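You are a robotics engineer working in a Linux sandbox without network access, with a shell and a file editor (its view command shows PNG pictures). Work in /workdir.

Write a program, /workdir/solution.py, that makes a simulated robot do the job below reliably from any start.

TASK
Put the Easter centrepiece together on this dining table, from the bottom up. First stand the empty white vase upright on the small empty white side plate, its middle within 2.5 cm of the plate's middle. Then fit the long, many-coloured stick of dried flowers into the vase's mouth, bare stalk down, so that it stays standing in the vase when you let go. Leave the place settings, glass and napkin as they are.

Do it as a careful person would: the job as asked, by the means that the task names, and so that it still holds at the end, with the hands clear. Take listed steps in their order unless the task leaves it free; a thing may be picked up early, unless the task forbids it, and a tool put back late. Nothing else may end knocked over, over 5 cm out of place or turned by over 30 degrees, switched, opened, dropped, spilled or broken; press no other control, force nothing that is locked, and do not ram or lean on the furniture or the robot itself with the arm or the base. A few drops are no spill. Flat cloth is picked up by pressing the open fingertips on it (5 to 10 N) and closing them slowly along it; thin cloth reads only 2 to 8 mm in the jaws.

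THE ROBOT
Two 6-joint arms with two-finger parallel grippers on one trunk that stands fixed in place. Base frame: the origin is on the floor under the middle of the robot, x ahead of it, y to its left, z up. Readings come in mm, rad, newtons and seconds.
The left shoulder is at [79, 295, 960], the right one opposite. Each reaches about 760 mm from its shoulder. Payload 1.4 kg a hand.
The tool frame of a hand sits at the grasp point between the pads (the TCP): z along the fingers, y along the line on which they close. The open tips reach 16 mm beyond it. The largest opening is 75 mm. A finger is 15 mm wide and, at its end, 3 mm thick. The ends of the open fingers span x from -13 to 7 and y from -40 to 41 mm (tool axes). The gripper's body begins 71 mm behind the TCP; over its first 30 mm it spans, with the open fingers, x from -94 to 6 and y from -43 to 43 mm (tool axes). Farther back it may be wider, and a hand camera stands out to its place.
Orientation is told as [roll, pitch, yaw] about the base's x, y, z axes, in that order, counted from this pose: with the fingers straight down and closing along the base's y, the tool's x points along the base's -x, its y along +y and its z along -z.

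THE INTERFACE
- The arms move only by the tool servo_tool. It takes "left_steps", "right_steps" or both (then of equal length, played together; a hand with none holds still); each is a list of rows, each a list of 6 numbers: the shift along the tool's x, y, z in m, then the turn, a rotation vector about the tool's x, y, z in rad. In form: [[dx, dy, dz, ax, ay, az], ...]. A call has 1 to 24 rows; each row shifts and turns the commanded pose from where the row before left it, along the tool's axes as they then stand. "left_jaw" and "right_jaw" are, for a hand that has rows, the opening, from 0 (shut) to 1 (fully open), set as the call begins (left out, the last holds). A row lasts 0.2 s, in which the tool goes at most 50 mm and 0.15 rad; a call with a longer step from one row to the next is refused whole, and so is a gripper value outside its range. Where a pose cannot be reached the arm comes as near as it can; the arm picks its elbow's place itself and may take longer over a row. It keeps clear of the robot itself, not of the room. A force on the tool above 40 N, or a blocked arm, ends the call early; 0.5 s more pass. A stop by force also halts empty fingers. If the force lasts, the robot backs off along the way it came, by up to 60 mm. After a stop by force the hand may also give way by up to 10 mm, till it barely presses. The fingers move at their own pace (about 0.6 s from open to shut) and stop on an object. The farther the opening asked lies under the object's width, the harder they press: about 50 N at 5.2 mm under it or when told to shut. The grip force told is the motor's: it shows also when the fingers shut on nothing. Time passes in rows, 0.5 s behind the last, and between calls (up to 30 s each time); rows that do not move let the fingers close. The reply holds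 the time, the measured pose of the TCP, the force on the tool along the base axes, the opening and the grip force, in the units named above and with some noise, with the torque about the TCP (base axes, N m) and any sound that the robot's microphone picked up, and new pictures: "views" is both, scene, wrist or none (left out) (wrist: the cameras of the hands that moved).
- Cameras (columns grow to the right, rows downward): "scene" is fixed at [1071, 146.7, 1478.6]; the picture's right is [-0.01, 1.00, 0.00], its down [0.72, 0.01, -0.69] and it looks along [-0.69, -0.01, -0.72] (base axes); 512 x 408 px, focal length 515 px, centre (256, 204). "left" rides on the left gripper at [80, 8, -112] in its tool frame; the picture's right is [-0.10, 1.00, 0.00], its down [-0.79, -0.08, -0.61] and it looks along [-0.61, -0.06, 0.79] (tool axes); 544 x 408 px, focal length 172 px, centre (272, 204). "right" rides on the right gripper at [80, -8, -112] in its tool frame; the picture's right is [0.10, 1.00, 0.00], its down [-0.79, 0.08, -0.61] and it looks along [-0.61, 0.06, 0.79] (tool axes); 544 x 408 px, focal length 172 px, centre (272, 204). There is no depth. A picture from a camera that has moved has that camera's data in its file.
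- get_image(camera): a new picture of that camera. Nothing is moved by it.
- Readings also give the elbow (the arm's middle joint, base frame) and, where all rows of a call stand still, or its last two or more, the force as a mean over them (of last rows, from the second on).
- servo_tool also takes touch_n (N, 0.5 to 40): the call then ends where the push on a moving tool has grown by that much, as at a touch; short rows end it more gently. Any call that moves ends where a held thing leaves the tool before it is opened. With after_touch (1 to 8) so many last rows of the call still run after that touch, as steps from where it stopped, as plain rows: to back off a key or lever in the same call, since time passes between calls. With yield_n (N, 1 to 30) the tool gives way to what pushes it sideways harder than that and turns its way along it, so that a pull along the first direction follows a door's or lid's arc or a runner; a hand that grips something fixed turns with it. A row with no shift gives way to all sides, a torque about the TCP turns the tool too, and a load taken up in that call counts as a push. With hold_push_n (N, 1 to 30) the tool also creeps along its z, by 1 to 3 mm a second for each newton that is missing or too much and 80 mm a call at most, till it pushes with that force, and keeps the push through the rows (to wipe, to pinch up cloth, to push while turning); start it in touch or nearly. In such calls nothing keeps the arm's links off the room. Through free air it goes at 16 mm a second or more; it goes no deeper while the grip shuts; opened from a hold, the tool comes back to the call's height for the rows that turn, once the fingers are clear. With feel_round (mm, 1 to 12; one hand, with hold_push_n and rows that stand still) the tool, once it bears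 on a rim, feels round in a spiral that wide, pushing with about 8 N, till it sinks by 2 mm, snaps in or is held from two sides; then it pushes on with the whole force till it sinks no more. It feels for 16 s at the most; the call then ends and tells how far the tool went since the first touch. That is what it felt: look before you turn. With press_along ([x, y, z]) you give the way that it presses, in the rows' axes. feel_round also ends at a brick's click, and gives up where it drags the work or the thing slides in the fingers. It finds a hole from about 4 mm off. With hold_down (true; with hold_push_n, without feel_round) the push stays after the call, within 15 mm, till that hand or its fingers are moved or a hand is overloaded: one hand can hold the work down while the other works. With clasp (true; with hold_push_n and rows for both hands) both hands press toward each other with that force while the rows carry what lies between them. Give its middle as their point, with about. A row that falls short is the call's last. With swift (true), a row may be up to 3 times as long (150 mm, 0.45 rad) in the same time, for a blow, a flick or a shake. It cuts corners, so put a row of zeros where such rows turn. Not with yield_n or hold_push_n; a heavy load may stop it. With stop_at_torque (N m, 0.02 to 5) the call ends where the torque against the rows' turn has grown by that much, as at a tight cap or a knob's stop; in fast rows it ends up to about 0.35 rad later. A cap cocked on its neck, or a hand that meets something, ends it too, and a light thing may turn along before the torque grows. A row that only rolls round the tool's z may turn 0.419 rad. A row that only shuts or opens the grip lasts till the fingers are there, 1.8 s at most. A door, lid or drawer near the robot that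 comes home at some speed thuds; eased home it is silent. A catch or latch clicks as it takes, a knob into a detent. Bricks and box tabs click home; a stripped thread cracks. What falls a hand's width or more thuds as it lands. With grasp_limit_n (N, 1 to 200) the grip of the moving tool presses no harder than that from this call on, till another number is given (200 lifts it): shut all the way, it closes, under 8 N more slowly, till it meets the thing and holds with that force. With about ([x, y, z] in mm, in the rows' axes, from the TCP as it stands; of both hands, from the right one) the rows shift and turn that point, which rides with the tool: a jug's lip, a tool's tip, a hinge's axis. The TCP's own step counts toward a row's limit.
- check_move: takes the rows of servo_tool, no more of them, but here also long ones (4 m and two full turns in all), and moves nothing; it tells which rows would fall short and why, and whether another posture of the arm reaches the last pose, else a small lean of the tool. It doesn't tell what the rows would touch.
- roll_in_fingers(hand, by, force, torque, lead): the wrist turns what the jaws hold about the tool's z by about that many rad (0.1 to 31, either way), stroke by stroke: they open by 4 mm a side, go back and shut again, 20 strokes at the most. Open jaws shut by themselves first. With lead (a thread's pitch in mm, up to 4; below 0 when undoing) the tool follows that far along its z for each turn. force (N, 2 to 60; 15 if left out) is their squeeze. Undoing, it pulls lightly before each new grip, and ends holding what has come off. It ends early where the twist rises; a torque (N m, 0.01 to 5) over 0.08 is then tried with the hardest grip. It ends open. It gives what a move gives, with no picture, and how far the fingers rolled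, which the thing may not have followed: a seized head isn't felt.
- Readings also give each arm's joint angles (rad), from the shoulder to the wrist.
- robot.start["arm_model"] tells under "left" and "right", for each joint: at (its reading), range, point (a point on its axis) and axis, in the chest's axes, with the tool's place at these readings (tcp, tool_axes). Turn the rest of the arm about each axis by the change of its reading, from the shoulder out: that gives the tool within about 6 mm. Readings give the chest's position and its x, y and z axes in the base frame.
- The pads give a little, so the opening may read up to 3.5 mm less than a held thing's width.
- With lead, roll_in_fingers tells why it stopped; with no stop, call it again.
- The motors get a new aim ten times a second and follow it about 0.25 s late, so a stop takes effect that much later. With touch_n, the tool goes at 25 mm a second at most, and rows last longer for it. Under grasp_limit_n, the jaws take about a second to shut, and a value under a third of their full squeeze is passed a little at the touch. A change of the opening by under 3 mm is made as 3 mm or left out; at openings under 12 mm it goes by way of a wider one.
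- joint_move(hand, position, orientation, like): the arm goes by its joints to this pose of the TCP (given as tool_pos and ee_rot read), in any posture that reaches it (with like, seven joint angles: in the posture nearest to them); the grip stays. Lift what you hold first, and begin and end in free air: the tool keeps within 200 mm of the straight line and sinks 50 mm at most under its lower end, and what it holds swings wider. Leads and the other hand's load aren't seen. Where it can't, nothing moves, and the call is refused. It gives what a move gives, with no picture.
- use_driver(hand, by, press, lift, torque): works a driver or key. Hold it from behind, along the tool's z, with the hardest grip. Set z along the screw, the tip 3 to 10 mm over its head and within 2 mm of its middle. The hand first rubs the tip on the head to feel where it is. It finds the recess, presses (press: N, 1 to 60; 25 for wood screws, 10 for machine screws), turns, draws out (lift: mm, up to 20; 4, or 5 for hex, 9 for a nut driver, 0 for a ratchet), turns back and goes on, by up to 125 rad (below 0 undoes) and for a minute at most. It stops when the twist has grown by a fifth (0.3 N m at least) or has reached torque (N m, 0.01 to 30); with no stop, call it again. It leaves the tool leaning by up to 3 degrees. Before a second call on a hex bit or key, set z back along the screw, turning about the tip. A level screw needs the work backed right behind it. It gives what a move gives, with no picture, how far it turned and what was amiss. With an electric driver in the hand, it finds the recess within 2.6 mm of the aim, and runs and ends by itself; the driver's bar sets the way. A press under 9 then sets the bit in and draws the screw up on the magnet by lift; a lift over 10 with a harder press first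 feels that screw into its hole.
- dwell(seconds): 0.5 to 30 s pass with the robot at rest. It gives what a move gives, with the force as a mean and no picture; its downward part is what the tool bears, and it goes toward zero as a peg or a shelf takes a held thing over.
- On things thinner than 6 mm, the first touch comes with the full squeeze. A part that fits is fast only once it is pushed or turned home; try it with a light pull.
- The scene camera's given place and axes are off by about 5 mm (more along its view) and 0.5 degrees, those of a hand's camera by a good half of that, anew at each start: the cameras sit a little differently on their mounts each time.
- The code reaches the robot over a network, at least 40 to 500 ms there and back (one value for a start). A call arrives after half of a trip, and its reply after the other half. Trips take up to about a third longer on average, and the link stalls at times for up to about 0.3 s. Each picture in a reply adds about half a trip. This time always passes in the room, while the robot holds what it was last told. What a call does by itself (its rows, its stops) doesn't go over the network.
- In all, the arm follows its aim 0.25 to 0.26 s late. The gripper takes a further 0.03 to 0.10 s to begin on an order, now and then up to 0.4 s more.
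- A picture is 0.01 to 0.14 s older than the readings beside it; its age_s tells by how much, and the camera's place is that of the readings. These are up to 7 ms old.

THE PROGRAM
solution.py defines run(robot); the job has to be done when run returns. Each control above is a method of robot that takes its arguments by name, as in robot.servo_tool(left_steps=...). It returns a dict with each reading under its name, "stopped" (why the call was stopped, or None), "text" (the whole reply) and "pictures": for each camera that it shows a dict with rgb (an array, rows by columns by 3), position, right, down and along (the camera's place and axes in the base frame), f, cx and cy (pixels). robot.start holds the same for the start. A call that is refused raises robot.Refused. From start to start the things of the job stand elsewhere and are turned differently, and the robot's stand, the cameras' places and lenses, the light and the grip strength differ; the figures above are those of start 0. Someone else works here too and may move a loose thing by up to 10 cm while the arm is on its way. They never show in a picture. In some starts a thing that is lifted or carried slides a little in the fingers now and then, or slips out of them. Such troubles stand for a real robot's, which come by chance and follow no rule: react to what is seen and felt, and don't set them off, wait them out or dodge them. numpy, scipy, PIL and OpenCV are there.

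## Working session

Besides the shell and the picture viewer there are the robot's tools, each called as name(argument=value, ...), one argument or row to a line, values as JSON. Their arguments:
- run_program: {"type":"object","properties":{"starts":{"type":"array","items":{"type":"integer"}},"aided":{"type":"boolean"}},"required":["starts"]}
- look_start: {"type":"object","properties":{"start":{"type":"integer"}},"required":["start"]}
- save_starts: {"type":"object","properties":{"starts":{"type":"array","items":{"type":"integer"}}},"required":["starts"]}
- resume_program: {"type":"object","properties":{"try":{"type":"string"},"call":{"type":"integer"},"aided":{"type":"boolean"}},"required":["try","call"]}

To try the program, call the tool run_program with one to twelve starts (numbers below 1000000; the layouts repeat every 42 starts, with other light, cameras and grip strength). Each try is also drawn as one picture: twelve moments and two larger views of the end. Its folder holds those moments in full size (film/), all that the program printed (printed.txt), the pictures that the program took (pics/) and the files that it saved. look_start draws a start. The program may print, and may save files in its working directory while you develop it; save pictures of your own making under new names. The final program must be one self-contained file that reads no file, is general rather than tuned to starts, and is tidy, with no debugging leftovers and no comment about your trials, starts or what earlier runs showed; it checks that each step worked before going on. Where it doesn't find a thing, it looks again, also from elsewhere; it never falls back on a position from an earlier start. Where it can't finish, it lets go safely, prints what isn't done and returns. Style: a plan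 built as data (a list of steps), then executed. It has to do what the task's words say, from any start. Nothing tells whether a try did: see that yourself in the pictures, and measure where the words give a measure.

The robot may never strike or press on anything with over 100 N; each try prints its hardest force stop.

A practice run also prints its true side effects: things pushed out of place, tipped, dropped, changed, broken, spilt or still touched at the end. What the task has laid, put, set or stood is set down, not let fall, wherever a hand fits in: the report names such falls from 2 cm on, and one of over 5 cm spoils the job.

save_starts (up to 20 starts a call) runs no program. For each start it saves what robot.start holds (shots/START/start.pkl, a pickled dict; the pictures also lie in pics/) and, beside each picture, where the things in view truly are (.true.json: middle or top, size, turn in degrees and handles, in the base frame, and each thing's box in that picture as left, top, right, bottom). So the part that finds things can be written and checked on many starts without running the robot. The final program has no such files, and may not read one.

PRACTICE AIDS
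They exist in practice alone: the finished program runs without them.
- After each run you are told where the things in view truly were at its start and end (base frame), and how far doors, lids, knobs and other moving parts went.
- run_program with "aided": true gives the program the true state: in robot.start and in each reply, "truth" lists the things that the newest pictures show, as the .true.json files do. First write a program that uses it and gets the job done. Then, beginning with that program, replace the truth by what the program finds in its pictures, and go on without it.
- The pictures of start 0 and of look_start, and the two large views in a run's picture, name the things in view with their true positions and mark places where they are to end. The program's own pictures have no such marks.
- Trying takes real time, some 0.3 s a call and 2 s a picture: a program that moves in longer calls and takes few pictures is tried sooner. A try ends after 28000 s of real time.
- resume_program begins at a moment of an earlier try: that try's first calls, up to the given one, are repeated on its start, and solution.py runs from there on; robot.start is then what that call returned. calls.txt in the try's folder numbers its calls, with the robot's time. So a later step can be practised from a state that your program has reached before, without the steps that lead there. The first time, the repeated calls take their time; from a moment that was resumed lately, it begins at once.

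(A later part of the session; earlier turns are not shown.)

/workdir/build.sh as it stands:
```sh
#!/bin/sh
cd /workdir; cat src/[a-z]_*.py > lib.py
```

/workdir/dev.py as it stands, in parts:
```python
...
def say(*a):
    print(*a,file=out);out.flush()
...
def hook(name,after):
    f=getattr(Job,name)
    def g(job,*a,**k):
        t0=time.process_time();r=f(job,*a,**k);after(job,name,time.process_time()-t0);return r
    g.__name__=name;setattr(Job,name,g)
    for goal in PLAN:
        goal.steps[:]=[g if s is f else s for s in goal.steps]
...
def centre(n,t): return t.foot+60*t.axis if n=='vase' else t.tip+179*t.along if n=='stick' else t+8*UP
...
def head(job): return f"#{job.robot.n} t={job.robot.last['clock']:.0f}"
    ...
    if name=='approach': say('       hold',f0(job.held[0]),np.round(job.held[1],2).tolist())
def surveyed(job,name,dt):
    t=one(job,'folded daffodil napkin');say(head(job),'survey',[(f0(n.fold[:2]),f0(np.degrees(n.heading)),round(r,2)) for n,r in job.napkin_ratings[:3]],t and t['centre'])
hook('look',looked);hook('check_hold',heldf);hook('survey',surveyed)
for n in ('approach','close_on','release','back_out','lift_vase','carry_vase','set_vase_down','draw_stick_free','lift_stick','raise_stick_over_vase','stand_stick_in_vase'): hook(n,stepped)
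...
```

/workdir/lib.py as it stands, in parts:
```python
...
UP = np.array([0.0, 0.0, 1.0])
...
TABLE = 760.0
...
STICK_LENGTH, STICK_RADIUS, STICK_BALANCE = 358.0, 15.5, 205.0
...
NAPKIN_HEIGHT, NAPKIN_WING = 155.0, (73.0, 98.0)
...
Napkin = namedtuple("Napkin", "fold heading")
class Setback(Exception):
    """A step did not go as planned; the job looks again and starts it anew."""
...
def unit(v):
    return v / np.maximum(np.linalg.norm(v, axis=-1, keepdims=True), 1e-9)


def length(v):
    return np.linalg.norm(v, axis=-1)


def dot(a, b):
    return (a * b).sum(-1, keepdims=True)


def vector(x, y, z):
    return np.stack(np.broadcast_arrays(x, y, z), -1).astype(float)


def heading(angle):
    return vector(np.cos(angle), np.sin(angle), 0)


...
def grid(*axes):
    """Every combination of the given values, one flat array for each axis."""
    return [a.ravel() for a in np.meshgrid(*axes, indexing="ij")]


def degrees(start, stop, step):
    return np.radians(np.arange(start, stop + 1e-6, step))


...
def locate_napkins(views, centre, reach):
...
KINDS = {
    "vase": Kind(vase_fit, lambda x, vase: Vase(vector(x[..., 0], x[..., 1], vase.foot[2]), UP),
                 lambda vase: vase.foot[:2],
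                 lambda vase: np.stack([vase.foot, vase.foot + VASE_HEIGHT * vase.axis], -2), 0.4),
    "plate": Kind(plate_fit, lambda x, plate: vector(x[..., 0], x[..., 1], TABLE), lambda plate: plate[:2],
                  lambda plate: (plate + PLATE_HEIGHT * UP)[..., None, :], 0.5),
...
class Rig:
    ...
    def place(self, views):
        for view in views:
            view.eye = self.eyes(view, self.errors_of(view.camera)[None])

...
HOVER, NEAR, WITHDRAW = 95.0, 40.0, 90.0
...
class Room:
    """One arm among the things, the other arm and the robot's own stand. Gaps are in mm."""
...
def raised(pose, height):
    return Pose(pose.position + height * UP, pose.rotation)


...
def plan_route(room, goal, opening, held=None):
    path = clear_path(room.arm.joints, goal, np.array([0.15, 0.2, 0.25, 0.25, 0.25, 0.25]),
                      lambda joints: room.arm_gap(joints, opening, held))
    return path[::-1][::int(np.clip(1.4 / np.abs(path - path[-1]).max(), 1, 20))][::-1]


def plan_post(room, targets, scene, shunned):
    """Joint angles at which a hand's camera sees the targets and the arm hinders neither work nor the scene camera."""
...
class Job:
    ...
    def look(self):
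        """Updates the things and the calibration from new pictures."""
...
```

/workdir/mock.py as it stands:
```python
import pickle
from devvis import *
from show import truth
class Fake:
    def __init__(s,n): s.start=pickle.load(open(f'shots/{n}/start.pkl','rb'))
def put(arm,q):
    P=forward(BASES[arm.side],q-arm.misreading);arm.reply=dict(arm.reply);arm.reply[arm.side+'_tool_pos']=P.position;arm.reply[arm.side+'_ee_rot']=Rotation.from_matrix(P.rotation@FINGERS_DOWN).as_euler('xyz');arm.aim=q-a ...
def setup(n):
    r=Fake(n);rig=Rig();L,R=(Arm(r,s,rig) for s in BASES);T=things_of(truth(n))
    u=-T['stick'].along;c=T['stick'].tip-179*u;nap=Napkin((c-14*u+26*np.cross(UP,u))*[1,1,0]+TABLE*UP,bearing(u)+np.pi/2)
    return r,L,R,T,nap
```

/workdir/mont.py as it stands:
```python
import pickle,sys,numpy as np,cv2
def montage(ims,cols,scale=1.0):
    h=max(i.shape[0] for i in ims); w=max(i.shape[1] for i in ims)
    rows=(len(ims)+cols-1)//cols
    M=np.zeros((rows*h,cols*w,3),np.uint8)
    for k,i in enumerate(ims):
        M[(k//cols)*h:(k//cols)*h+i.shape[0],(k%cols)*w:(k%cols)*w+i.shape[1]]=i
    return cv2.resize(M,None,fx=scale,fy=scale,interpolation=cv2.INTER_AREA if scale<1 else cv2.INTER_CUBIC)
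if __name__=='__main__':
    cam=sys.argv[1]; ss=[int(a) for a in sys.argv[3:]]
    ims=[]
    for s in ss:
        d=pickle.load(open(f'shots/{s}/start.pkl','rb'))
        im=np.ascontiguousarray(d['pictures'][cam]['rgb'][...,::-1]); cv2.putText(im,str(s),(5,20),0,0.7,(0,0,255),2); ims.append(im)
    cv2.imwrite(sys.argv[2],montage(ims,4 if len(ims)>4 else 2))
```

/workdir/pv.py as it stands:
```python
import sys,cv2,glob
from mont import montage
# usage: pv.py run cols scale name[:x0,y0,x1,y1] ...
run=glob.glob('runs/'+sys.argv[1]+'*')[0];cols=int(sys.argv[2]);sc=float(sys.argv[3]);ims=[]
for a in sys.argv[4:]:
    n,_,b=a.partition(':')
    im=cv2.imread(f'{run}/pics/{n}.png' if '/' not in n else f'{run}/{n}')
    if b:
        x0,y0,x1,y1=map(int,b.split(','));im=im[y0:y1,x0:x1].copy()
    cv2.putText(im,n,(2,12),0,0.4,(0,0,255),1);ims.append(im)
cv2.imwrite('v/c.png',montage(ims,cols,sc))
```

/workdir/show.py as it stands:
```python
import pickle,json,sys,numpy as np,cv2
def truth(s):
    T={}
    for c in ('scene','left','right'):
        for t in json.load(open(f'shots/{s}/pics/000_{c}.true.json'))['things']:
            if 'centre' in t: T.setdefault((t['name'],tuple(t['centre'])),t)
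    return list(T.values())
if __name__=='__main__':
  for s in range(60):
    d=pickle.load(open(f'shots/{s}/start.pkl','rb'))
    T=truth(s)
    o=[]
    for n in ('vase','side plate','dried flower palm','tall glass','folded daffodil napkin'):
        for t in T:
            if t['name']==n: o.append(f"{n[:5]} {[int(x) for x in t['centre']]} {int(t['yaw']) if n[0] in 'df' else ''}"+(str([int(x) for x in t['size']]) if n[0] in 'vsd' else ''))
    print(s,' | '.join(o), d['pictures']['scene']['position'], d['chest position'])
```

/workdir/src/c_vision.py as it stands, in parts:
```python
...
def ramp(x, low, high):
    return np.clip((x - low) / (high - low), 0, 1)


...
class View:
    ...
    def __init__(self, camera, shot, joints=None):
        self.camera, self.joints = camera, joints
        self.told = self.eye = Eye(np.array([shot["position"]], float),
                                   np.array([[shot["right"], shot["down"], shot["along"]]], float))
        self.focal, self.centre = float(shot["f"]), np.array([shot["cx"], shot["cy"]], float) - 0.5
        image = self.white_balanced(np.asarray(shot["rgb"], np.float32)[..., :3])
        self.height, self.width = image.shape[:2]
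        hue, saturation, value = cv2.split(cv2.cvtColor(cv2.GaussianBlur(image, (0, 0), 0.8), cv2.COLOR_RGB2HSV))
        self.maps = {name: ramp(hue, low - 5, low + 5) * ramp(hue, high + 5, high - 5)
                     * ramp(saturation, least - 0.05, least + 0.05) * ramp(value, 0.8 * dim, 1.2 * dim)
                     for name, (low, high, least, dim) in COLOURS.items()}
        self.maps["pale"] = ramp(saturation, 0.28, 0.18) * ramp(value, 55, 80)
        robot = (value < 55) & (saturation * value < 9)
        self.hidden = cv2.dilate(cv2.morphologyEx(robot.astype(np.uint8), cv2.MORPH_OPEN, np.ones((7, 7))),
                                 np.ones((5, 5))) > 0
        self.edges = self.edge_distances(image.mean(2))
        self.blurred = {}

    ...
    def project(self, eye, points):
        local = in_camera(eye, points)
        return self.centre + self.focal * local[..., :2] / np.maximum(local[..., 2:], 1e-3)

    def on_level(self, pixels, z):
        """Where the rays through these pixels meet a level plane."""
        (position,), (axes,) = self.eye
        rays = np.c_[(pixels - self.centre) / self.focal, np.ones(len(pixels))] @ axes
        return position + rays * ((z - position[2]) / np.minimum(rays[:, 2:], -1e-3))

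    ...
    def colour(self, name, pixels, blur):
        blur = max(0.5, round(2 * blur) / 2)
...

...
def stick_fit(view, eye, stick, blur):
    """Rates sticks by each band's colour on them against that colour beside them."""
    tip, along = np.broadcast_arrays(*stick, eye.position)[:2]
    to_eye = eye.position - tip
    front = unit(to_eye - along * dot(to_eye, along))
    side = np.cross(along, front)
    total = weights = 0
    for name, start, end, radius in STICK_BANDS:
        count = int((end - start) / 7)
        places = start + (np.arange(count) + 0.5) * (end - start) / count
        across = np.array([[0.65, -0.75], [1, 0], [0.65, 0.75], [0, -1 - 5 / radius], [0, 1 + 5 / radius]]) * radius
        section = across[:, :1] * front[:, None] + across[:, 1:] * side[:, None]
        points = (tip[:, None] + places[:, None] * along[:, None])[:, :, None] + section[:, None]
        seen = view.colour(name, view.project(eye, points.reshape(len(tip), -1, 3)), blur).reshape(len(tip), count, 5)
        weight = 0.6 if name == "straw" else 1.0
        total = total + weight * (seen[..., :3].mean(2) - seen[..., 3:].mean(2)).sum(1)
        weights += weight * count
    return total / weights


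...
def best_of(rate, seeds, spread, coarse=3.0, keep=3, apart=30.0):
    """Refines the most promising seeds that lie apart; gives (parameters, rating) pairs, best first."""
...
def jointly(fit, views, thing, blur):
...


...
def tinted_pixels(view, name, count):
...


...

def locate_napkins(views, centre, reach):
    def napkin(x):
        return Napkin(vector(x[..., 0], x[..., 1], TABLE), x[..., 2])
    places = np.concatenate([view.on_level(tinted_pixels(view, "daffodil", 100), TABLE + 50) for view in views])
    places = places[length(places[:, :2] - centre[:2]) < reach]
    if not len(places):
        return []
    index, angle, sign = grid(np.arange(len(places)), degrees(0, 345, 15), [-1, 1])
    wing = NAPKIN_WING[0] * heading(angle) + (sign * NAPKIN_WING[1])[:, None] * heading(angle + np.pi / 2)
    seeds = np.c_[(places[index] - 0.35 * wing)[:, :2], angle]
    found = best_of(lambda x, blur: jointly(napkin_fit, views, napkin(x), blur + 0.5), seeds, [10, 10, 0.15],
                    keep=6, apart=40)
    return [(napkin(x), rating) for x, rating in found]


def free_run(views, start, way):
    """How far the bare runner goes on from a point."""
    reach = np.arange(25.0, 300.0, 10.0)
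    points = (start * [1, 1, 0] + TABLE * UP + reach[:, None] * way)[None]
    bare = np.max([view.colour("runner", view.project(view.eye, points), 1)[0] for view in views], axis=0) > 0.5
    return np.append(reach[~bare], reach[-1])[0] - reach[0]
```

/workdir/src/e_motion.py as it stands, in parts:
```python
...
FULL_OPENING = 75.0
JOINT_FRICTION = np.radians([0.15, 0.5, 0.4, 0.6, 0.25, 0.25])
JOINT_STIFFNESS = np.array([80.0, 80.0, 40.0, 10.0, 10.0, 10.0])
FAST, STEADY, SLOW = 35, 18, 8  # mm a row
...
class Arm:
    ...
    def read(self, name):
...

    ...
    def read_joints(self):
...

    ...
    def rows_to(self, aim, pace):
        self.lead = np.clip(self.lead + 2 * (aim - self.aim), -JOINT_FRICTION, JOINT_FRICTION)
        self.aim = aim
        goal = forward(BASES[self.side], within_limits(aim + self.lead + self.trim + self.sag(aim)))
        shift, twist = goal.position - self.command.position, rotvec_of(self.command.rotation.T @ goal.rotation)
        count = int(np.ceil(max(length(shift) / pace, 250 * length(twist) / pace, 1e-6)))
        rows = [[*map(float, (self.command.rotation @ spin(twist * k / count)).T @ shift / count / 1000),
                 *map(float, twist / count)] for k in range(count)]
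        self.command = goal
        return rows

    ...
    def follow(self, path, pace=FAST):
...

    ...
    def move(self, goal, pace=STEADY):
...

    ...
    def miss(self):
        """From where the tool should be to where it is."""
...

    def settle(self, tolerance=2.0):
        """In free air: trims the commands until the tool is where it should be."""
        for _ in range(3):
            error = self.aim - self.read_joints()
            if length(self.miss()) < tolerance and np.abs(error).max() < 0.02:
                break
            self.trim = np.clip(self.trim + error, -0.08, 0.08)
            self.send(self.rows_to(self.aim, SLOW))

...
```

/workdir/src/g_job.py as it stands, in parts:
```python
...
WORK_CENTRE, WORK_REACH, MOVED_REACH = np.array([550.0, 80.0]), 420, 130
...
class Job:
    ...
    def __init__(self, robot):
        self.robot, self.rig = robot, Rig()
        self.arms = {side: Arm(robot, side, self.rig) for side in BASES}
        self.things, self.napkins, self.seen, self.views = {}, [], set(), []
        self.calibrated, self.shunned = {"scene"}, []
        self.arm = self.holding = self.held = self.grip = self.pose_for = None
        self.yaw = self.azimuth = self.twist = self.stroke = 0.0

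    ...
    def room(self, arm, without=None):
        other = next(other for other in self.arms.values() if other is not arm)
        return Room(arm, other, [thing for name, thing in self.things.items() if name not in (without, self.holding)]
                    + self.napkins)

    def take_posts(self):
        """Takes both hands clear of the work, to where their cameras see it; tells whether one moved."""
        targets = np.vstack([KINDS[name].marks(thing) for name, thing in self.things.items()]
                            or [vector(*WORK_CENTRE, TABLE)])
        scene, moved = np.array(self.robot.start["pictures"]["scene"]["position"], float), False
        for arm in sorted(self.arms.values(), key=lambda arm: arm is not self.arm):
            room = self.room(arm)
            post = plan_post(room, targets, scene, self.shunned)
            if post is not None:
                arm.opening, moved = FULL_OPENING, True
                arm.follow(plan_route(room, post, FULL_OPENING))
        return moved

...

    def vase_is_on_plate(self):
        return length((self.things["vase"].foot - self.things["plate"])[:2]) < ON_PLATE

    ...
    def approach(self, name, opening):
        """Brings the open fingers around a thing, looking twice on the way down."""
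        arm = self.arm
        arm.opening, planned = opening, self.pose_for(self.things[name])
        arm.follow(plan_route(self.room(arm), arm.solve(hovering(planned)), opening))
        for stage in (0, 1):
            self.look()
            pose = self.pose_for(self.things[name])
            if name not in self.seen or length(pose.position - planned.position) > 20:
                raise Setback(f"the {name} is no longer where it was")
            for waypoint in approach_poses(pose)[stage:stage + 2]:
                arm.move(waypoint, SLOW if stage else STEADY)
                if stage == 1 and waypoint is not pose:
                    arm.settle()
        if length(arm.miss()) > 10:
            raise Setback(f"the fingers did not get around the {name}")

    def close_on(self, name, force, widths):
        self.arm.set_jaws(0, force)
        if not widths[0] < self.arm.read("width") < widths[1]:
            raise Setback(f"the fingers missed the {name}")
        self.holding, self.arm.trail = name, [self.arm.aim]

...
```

View /workdir/v/c.png

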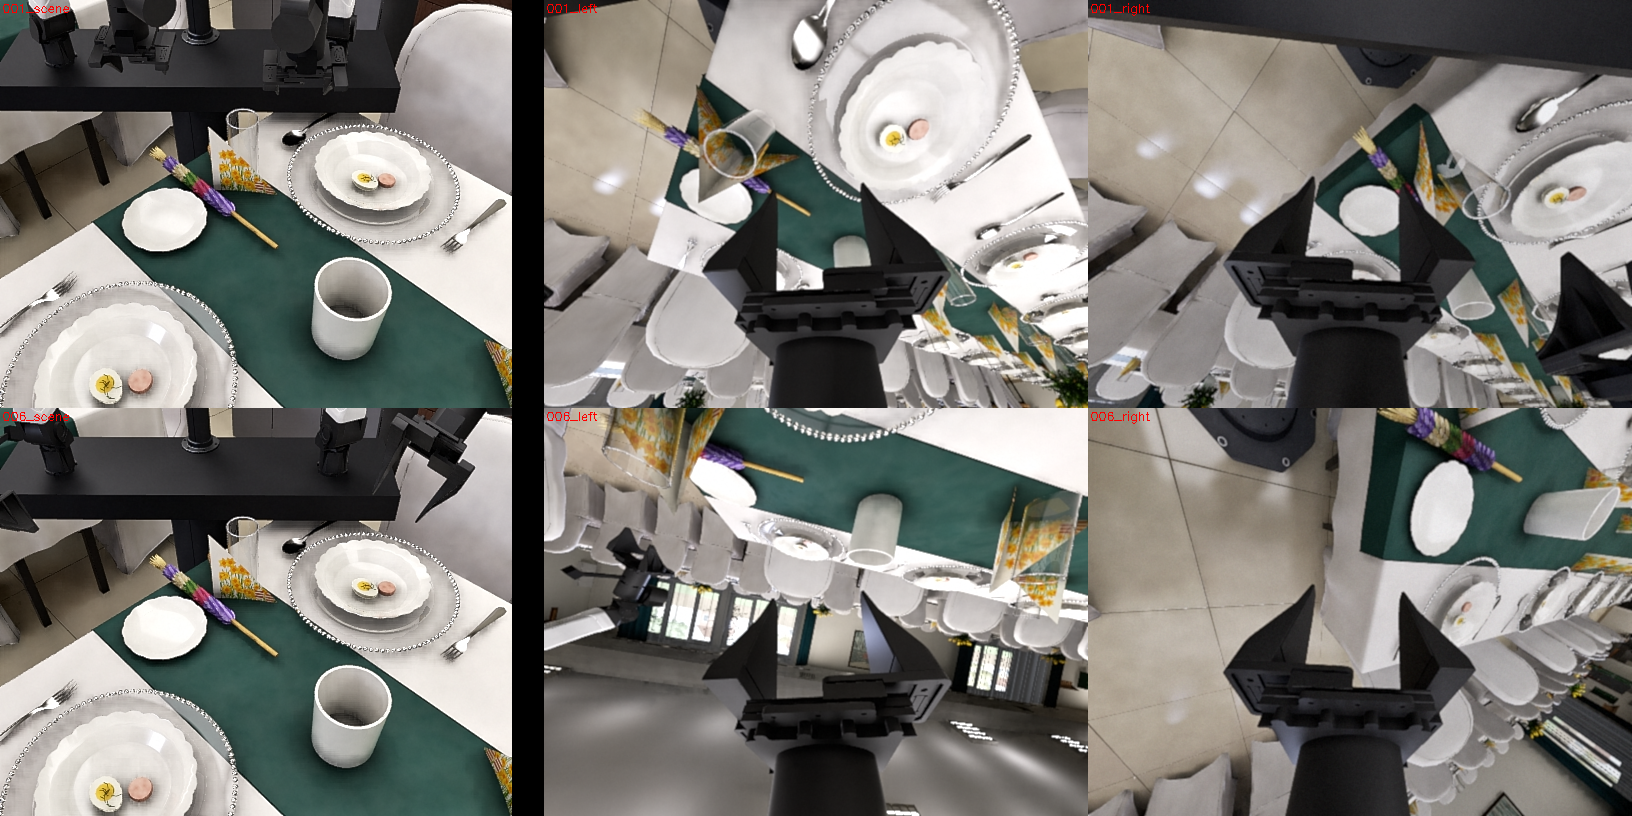

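```bash
cd /workdir && cat > t17.py <<'E'
import sys,time
from mock import *
from multiprocessing import Pool
class Still(Fake):
    def servo_tool(s,**k): return s.start
def one(n):
    cv2.setNumThreads(1)
    r,L,R,T,nap=setup(n);job=Job(Still(n));job.look();job.look()
    pickle.dump((job.views,job.things,nap,T),open(f'/tmp/views{n}.pkl','wb'))
    off=job.things['plate']-T['plate']
    f=locate_napkins(job.views,job.things['plate'],300)
    good=lambda x:length(x.fold-nap.fold-off)<25 and np.cos(x.heading-nap.heading)>0.95
    g=[(x,v) for x,v in f if good(x)];b=[v for x,v in f if not good(x)]
    return f"{n} {sorted(job.seen)==sorted(KINDS)} {len(job.calibrated)} off {np.round(off[:2])} good {[(np.round(x.fold-nap.fold-off)[:2].tolist(),round(np.degrees(x.heading-nap.heading)%360),round(v,2)) for x,v in g[:1]]} bad {np.round(b[:1],2)}"
if __name__=='__main__':
    with Pool(2) as p:
        for l in p.imap(one,range(60)): print(l)
E
OMP_NUM_THREADS=1 OPENBLAS_NUM_THREADS=1 python3 t17.py; du -sh /tmp/views0.pkl
```

```text
0 True 3 off [-8. -3.] good [([-3.0, 4.0], 1, 0.45)] bad [0.23]
1 True 3 off [-1. -2.] good [([-6.0, 1.0], 0, 0.49)] bad [0.33]
2 True 3 off [ 8. -3.] good [([-1.0, 5.0], 2, 0.53)] bad [0.32]
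3 True 3 off [ 4. -0.] good [([-2.0, 0.0], 1, 0.36)] bad [0.2]
4 True 3 off [7. 4.] good [([-9.0, 2.0], 3, 0.34)] bad [0.25]
5 True 2 off [-3.  3.] good [([-4.0, 1.0], 0, 0.48)] bad [0.32]
6 True 3 off [11. -4.] good [([0.0, 0.0], 4, 0.4)] bad [0.26]
7 True 3 off [-2.  4.] good [([-4.0, 0.0], 2, 0.39)] bad [0.28]
8 True 3 off [-4. -0.] good [([-3.0, 2.0], 1, 0.52)] bad [0.26]
9 True 2 off [ 8. 13.] good [([0.0, 1.0], 2, 0.33)] bad [0.25]
10 True 3 off [ 3. -1.] good [([-3.0, 1.0], 1, 0.44)] bad [0.19]
11 True 3 off [-8.  5.] good [([-2.0, -1.0], 2, 0.44)] bad [0.26]
12 True 2 off [-10.   3.] good [([-1.0, 4.0], 2, 0.47)] bad [0.28]
13 True 3 off [ 2. -0.] good [([-4.0, 1.0], 1, 0.58)] bad [0.35]
14 True 3 off [ 4. -3.] good [([-1.0, 0.0], 2, 0.4)] bad [0.23]
15 True 3 off [-6.  1.] good [([-4.0, 3.0], 0, 0.53)] bad [0.26]
16 True 3 off [ 7. -2.] good [([-5.0, -1.0], 2, 0.34)] bad [0.16]
17 True 3 off [-1.  5.] good [([-7.0, -1.0], 359, 0.44)] bad [0.34]
18 True 3 off [2. 0.] good [([-3.0, 2.0], 1, 0.46)] bad [0.24]
19 True 3 off [5. 0.] good [([-2.0, 2.0], 2, 0.53)] bad [0.28]
20 True 3 off [1. 8.] good [([-4.0, 3.0], 1, 0.44)] bad [0.26]
21 True 3 off [-5.  3.] good [([-5.0, 3.0], 1, 0.55)] bad [0.29]
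22 True 3 off [ 6. -7.] good [([-5.0, 3.0], 1, 0.62)] bad [0.33]
23 True 3 off [ 5. -3.] good [([-6.0, 1.0], 1, 0.55)] bad [0.29]
24 True 3 off [ 2. -4.] good [([-4.0, 4.0], 2, 0.57)] bad [0.3]
25 True 3 off [ 2. -3.] good [([-2.0, 3.0], 2, 0.5)] bad [0.26]
26 True 2 off [3. 6.] good [([-1.0, -3.0], 0, 0.37)] bad [0.21]
27 True 2 off [-3.  2.] good [([-5.0, -1.0], 1, 0.46)] bad [0.25]
28 True 3 off [-1. -6.] good [([-3.0, 3.0], 1, 0.57)] bad [0.31]
29 True 3 off [ 0. -5.] good [([-4.0, 2.0], 360, 0.61)] bad [0.37]
30 True 2 off [-0.  2.] good [([-5.0, 0.0], 360, 0.32)] bad [0.22]
31 True 3 off [-0.  4.] good [([-5.0, 1.0], 0, 0.47)] bad [0.32]
32 True 3 off [ 9. -6.] good [([1.0, 5.0], 2, 0.42)] bad [0.25]
33 True 3 off [2. 5.] good [([-12.0, -6.0], 359, 0.28)] bad [0.18]
34 True 3 off [-11.  -7.] good [([-5.0, 5.0], 2, 0.62)] bad [0.3]
35 True 3 off [-7.  7.] good [([-5.0, 1.0], 360, 0.5)] bad [0.32]
36 True 2 off [2. 3.] good [([-7.0, -4.0], 358, 0.32)] bad [0.22]
37 True 3 off [3. 5.] good [([-3.0, 3.0], 3, 0.48)] bad [0.26]
38 True 3 off [ 2. -3.] good [([-5.0, 2.0], 2, 0.66)] bad [0.38]
39 True 3 off [13.  2.] good [([-7.0, 3.0], 3, 0.39)] bad [0.26]
40 True 2 off [1. 4.] good [([-4.0, -4.0], 0, 0.38)] bad [0.22]
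41 True 2 off [ 8. 10.] good [([-16.0, -9.0], 358, 0.35)] bad [0.29]
42 True 3 off [-3. -3.] good [([-3.0, 4.0], 0, 0.59)] bad [0.3]
43 True 3 off [1. 1.] good [([-3.0, 1.0], 1, 0.4)] bad [0.25]
44 True 3 off [ 4. -3.] good [([-0.0, 3.0], 0, 0.56)] bad [0.31]
45 True 3 off [-0. -7.] good [([-4.0, 2.0], 0, 0.39)] bad [0.23]
46 True 2 off [9. 8.] good [([-6.0, 1.0], 0, 0.23)] bad [0.16]
47 True 3 off [-3.  4.] good [([-2.0, 2.0], 1, 0.42)] bad [0.24]
48 True 3 off [ 8. -1.] good [([-2.0, 2.0], 2, 0.47)] bad [0.25]
49 True 3 off [-3. -1.] good [([-1.0, 0.0], 0, 0.34)] bad [0.18]
50 True 3 off [-3.  4.] good [([-3.0, 3.0], 1, 0.38)] bad [0.31]
51 True 2 off [ 8. -9.] good [([2.0, 0.0], 2, 0.28)] bad [0.24]
52 True 2 off [6. 2.] good [] bad [0.29]
53 True 2 off [ -6. -11.] good [([-4.0, 2.0], 1, 0.31)] bad [0.27]
54 True 3 off [-4. -7.] good [([-5.0, 1.0], 1, 0.6)] bad [0.28]
55 True 3 off [8. 5.] good [([-5.0, -1.0], 1, 0.37)] bad [0.2]
56 True 3 off [ 1. -1.] good [([-6.0, 4.0], 2, 0.51)] bad [0.26]
57 True 3 off [2. 3.] good [([-6.0, 2.0], 2, 0.47)] bad [0.28]
58 True 3 off [-6. -3.] good [([-5.0, 2.0], 0, 0.46)] bad [0.28]
59 True 3 off [0. 4.] good [([-2.0, 1.0], 1, 0.41)] bad [0.22]
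148M	/tmp/views0.pkl
```

```bash
cd /workdir && rm /tmp/views*.pkl; cut -c1-260 runs/011_start0/dev.txt | tail -26;  python3 pv.py 011 3 1.0 127_scene 127_left 127_right 136_scene 136_left 136_right 139_scene 139_left 139_right  149_scene 149_left 149_right 2>&1 | tail -1
```

```text
#107 t=293 look 2.1s {'plate': 0.53, 'vase': 0.57, 'stick': 0.34} plate [444, -34, 768] err [-9, -6, 0] | stick [387, 44, 776] err [-10, -4, 0] | vase [448, -32, 824] err [-8, -5, 0]
       [('sp', 0.73, 0.6), ('sv', 0.88, 1.2), ('ss', 0.51, 3.6), ('rp', 0.6, 0.6), ('rv', 0.72, 0.9), ('lv', 0.44, 1.4), ('ls', 0.5, 1.7)] L [-0.1, 0.7, -0.9, 1.5, 0.3, -2.1] [-4, 1, 3]
#109 t=299 approach 4.3s left tcp [311, -37, 785] miss [3, -2, 7] q [-1.09, 0.86, 1.45, 0.88, 0.17, -1.27] w 51.9 g 0.0 F [0.4, -2.8, 3.9]
       hold [285, 0, 53] [-0.98, 0.0, -0.17]
#110 t=303 close_on 0.0s left tcp [308, -32, 785] miss [0, 3, 6] q [-1.09, 0.86, 1.46, 0.9, 0.17, -1.27] w 24.6 g 6.8 F [-2.2, -1.6, 4.1]
#113 t=309 look 0.8s {'plate': 0.52, 'vase': 0.59} plate [443, -33, 768] err [-10, -5, 0] | vase [448, -32, 824] err [-8, -5, 0]
       [('sp', 0.75, 1.2), ('sv', 0.85, 1.0), ('rp', 0.71, 0.4), ('rv', 0.74, 1.0), ('lp', 0.55, 1.3), ('lv', 0.66, 2.1)] L [-0.2, 0.7, -0.5, 0.5, 0.1, -2.2] [-4, 1, 5]
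       held 0.33 [279, -12, 67] [-0.98, 0.03, -0.21] axis [-0.69, -0.72, 0.04] [384, 45, 925] err [-12, -1, 1] 0 [908.0, 940.0]
#113 t=309 lift_stick 5.5s left tcp [312, -35, 935] miss [3, 1, -3] q [-1.08, 0.7, 1.12, 1.38, 0.17, -1.27] w 24.6 g 5.7 F [-0.7, -0.2, -1.9]
#116 t=321 look 0.8s {'plate': 0.5, 'vase': 0.56} plate [444, -33, 768] err [-9, -5, 0] | vase [448, -32, 824] err [-8, -5, 0]
       [('sp', 0.76, 0.6), ('sv', 0.8, 0.5), ('rp', 0.72, 0.6), ('rv', 0.75, 0.6)] L [-0.2, 0.7, -0.5, 0.5, 0.1, -2.2] [-4, 1, 5]
       held 0.19 [281, -12, 57] [-0.98, 0.03, -0.17] axis [0.02, -0.26, 0.97] [448, -64, 1093] err [-5, -7, 8] 77 [906.0, 1263.0]
#116 t=321 raise_stick_over_vase 1.2s left tcp [450, -82, 1200] miss [3, -2, -6] q [-0.71, 0.45, 0.8, 0.74, -0.27, -0.27] w 24.6 g 5.7 F [-0.7, -0.6, -0.9]
#120 t=334 release 0.0s left tcp [450, -124, 1038] miss [2, -4, 6] q [-0.82, 0.49, 1.32, 0.32, -0.11, -0.37] w 74.5 g 0.0 F [1.4, -1.1, 0.8]
#121 t=338 stand_stick_in_vase 0.0s left tcp [404, -59, 1079] miss [0, 0, -2] q [-0.8, 0.19, 1.55, 0.41, -0.12, -0.38] w 74.5 g 0.0 F [3.6, -4.5, 2.3]
#122 t=339 look 1.7s {'plate': 0.5, 'vase': 0.51, 'stick': 0.17} plate [444, -34, 768] err [-9, -6, 0] | vase [446, -33, 824] err [-10, -6, 0]
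       [('sp', 0.76, 0.6), ('sv', 0.74, 0.9), ('rp', 0.72, 0.6), ('rv', 0.66, 0.7)] L [-0.2, 0.7, -0.5, 0.5, 0.1, -2.2] [-4, 1, 5]
#125 t=349 look 1.7s {'plate': 0.44, 'vase': 0.47, 'stick': 0.18} plate [446, -34, 768] err [-7, -6, 0] | vase [449, -32, 824] err [-7, -5, 0]
       [('sp', 0.76, 0.4), ('sv', 0.74, 1.3), ('rv', 0.55, 1.5), ('lv', 0.49, 0.8)] L [-0.2, 0.6, -0.3, 0.8, -0.1, -2.3] [-4, 0, 4]
   SETBACK not in sight: stick
#125 t=349 back_out 0.0s
#126 t=352 look 2.3s {'plate': 0.46, 'vase': 0.52, 'stick': 0.18} plate [446, -34, 768] err [-7, -6, 0] | vase [448, -33, 824] err [-8, -6, 0]
       [('sp', 0.76, 0.4), ('sv', 0.74, 1.2), ('rv', 0.55, 0.7), ('lv', 0.49, 2.3)] L [-0.2, 0.6, -0.2, 1.0, -0.1, -2.4] [-4, 0, 4]
#129 t=364 look 1.8s {'plate': 0.52, 'vase': 0.55, 'stick': 0.23} plate [446, -34, 768] err [-7, -6, 0] | stick [432, -86, 925] err [-13, -6, -1] | vase [447, -33, 824] err [-9, -6, 0]
       [('sp', 0.76, 0.4), ('sv', 0.74, 0.8), ('rv', 0.67, 0.7), ('lp', 0.72, 0.9), ('lv', 0.58, 0.8)] L [-0.2, 0.6, -0.2, 0.9, -0.4, -2.5] [-4, 0, 5]
#129 t=364 survey [([366, -17], 84, 0.1), ([244, 48], 59, 0.1), ([290, -40], 17, 0.1)] [309.0, 31.0, 790.0]
```

View /workdir/v/c.png

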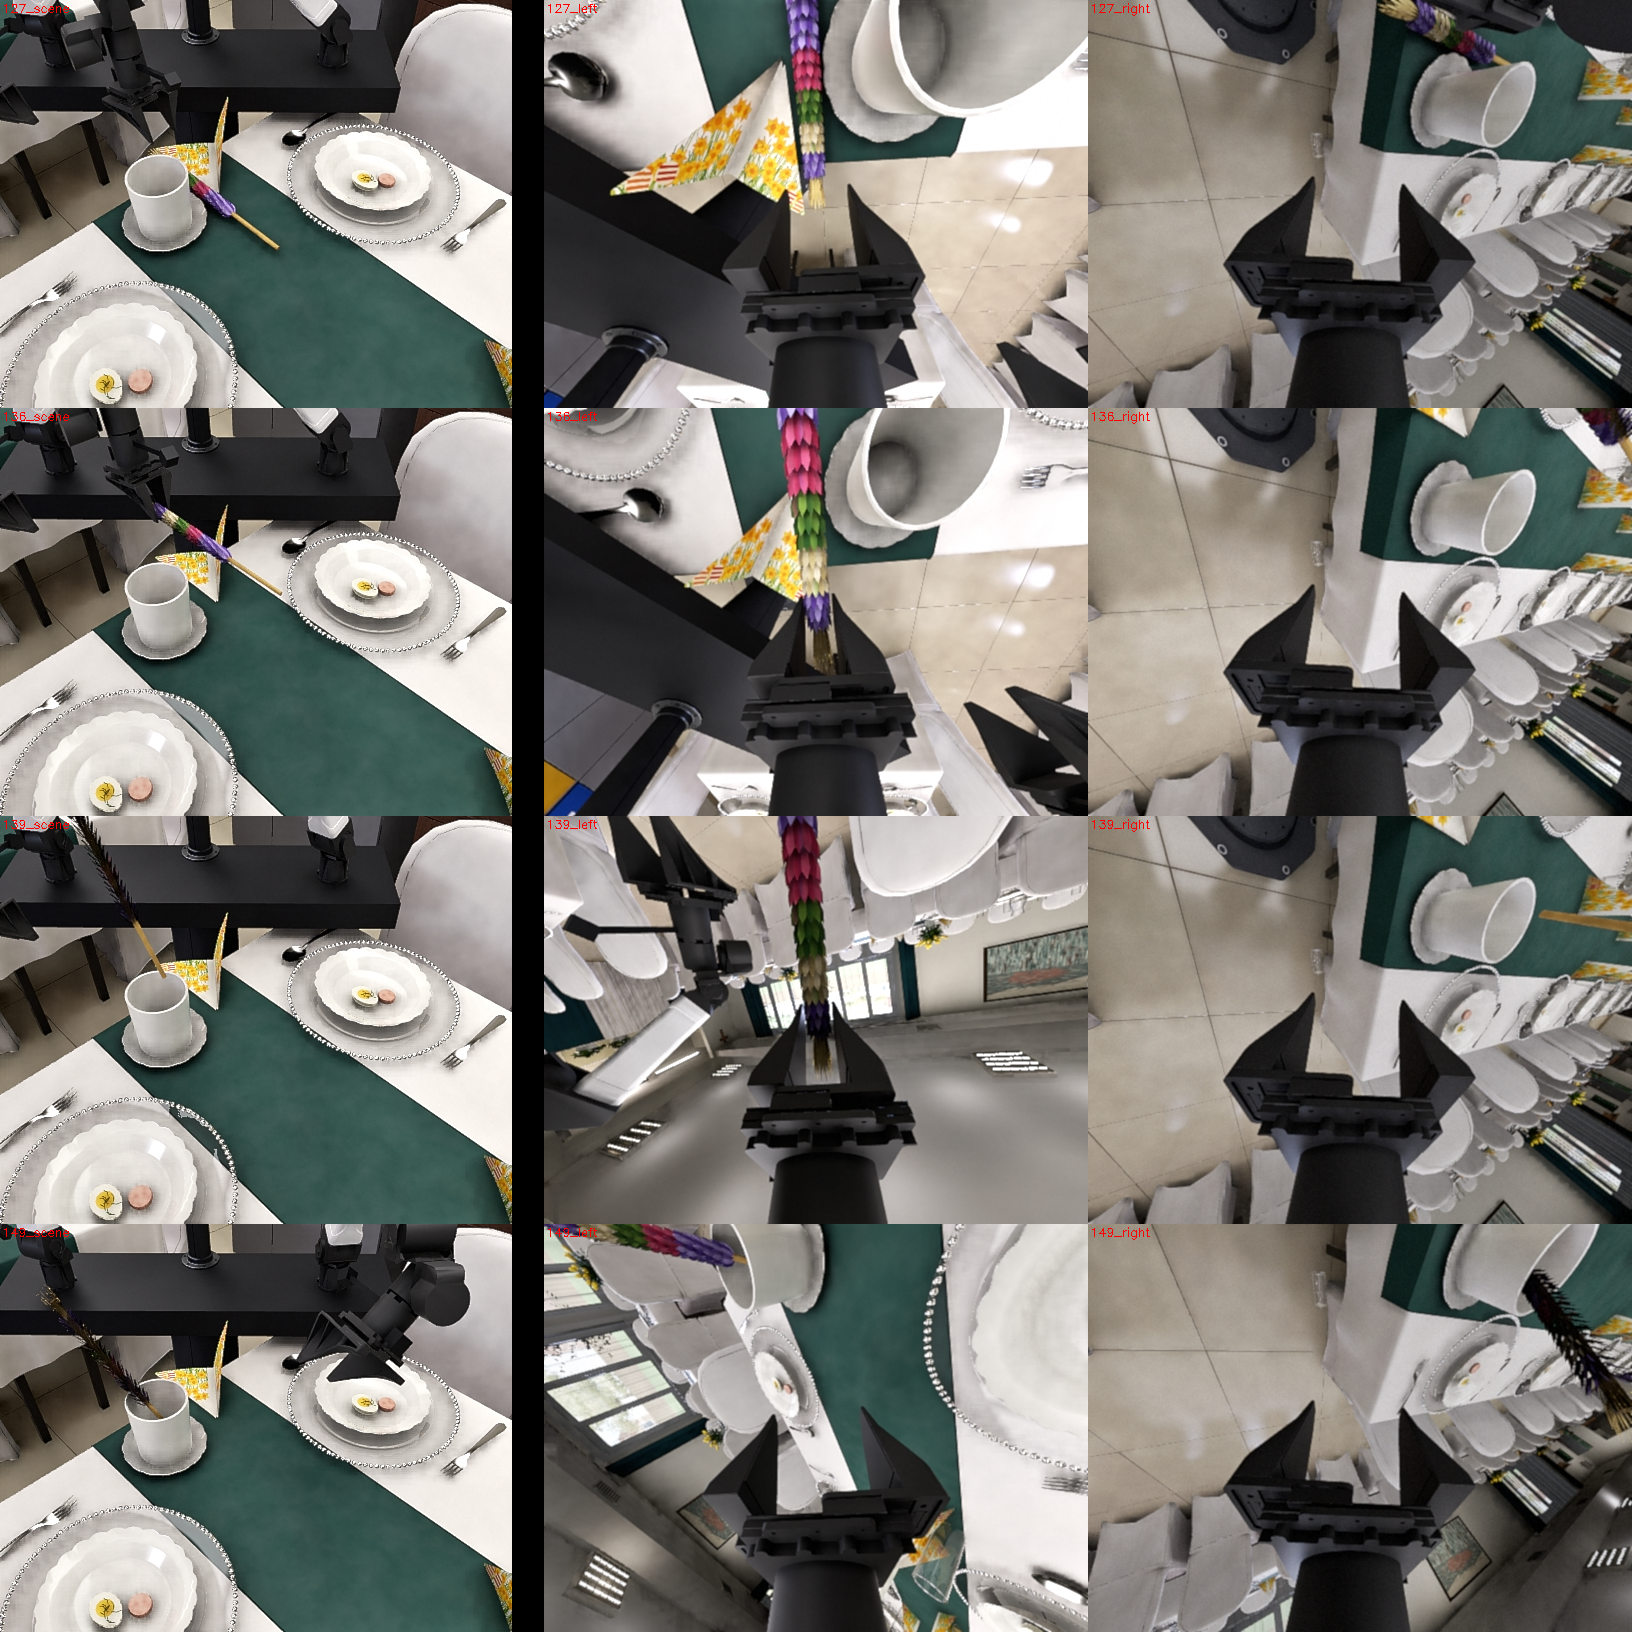

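```bash
cd /workdir && python3 - <<'E'
p='src/c_vision.py';s=open(p).read()
s=s.replace('''        robot = (value < 55)''','''        self.maps["dark"] = ramp(value, 60, 35) * (1 - self.maps["runner"])
        robot = (value < 55)''')
s=s.replace('''    """Rates sticks by each band's colour on them against that colour beside them."""''','''    """Rates sticks by each band's colour on them against that colour beside them; from the head's end, petals look dark."""''')
s=s.replace('''    total = weights = 0
''','''    end_on = 0.7 * ramp(dot(unit(to_eye - STICK_BALANCE * along), along), 0.5, 0.75)[..., None] * (along[:, 2:, None] > 0.5)
    total = weights = 0
''')
s=s.replace('''        seen = view.colour(name, view.project(eye, points.reshape(len(tip), -1, 3)), blur).reshape(len(tip), count, 5)
''','''        pixels = view.project(eye, points.reshape(len(tip), -1, 3)).reshape(len(tip), count, 5, 2)
        seen = view.colour(name, pixels, blur)
        if start and end_on.any():
            seen = np.maximum(seen, end_on * view.colour("dark", pixels, blur))
''')
i=s.index('def locate_napkins');j=s.index('def free_run')
s=s[:i]+'''def locate_napkin(views, centre, reach):
    """The standing napkin near a place, or None where the pictures leave it in doubt."""
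    def napkin(x):
        return Napkin(vector(x[..., 0], x[..., 1], TABLE), x[..., 2])
    places = np.concatenate([view.on_level(tinted_pixels(view, "daffodil", 100), TABLE + 50) for view in views])
    places = places[length(places[:, :2] - centre[:2]) < reach]
    if not len(places):
        return None
    index, angle, sign = grid(np.arange(0, len(places), 1 + len(places) // 200), degrees(0, 345, 15), [-1, 1])
    wing = NAPKIN_WING[0] * heading(angle) + (sign * NAPKIN_WING[1])[:, None] * heading(angle + np.pi / 2)
    seeds = np.c_[(places[index] - 0.35 * wing)[:, :2], angle]
    (best, rating), *others = best_of(lambda x, blur: jointly(napkin_fit, views, napkin(x), blur + 0.5), seeds,
                                      [10, 10, 0.15], keep=8, apart=30)
    rivals = [value for x, value in others if length(x[:2] - best[:2]) > 30 or np.cos(x[2] - best[2]) < 0.9]
    locate_napkin.last = best, rating, rivals[:1]
    return napkin(best) if rating > 1.12 * max(rivals + [0.12]) else None


'''+s[j:]
open(p,'w').write(s)

p='src/e_motion.py';s=open(p).read()
s=s.replace("[0.15, 0.5, 0.4, 0.6, 0.25, 0.25]","[0.18, 0.7, 0.42, 0.55, 0.3, 0.3]")
s=s.replace('''        self.aim = aim
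''','''        self.trim, self.aim = np.where(self.trim * (aim - self.aim) < 0, 0, self.trim), aim
''')
s=s.replace('''    def settle(self, tolerance=2.0):
        """In free air: trims the commands until the tool is where it should be."""
        for _ in range(3):
            error = self.aim - self.read_joints()
            if length(self.miss()) < tolerance and np.abs(error).max() < 0.02:
                break
            self.trim = np.clip(self.trim + error, -0.08, 0.08)
''','''    def settle(self):
        """Trims the commands until the tool is where it should be."""
        for _ in range(2):
            if length(self.miss()) < 3:
                break
            self.trim = np.clip(self.trim + self.aim - self.read_joints(), -0.05, 0.05)
''')
open(p,'w').write(s)

p='src/g_job.py';s=open(p).read()
s=s.replace('''        self.things, self.napkins, self.seen, self.views = {}, [], set(), []
''','''        self.things, self.seen, self.views, self.overviews = {}, set(), [], []
''')
s=s.replace('''        return Room(arm, other, [thing for name, thing in self.things.items() if name not in (without, self.holding)]
                    + self.napkins)''','''        return Room(arm, other, [thing for name, thing in self.things.items() if name not in (without, self.holding)])''')
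i=s.index('    def take_posts');j=s.index('    def vase_is_on_plate')
s=s[:i]+'''    def find_napkin(self):
        """The napkin stands in the hands' way; it is looked for until two looks together leave no doubt."""
        if "plate" in self.things and (len(self.overviews) < 6 or "napkin" not in self.things):
            self.overviews = self.overviews[-6:] + self.views
            self.rig.place(self.overviews)
            napkin = locate_napkin(self.overviews, self.things["plate"], 300)
            if napkin:
                self.things["napkin"] = napkin

    def take_posts(self):
        """Takes both hands clear of the work, to where their cameras see it; tells whether one moved."""
        targets = np.vstack([np.atleast_2d(KINDS[name].marks(thing) if name in KINDS else thing.fold + 80 * UP)
                             for name, thing in self.things.items()] or [vector(*WORK_CENTRE, TABLE)])
        scene, moved = np.array(self.robot.start["pictures"]["scene"]["position"], float), False
        for arm in sorted(self.arms.values(), key=lambda arm: arm is not self.arm):
            room = self.room(arm)
            post = plan_post(room, targets, scene, self.shunned)
            if post is not None:
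                arm.opening, moved = FULL_OPENING, True
                arm.follow(plan_route(room, post, FULL_OPENING))
        return moved

    def survey(self):
        """Finds all things with the hands clear of them, from other places if need be."""
        if not self.shunned:
            self.look()
            self.find_napkin()
        if self.take_posts() or self.shunned:
            self.look()
            self.find_napkin()
        self.arm, missing = None, sorted(set(KINDS) - self.seen | {"napkin"} - set(self.things))
        if missing:
            self.shunned = self.shunned[-2:] + [view.eye.position[0] for view in self.views if view.camera in self.arms]
            raise Setback("not in sight: " + ", ".join(missing))
        self.shunned = []

'''+s[j:]
i=s.index('        for stage in (0, 1):');j=s.index('    def close_on')
s=s[:i]+'''        for height in (NEAR, 0):
            self.look()
            pose = self.pose_for(self.things[name])
            if name not in self.seen or length(pose.position - planned.position) > 20:
                raise Setback(f"the {name} is no longer where it was")
            if not height:
                arm.move(raised(pose, 0.7 * NEAR), SLOW)
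            arm.move(raised(pose, height), STEADY if height else SLOW)
        arm.settle()
        if length(arm.miss()) > 9:
            raise Setback(f"the fingers did not get around the {name}")

'''+s[j:]
open(p,'w').write(s)
p='dev.py';s=open(p).read()
i=s.index('def surveyed');j=s.index("hook('look'")
s=s[:i]+'''def surveyed(job,name,dt):
    t=one(job,'folded daffodil napkin');b,r,o=getattr(locate_napkin,'last',(np.zeros(3),0,[]));say(head(job),'survey',f0(b[:2]),f0(np.degrees(b[2])),round(r,2),np.round(o,2),t and t['centre'],[f0(a.pose.position) for a in job.arms.values()])
'''+s[j:]
open(p,'w').write(s)
E
sh build.sh; cp dev.py solution.py
```

```text
(no output)
```

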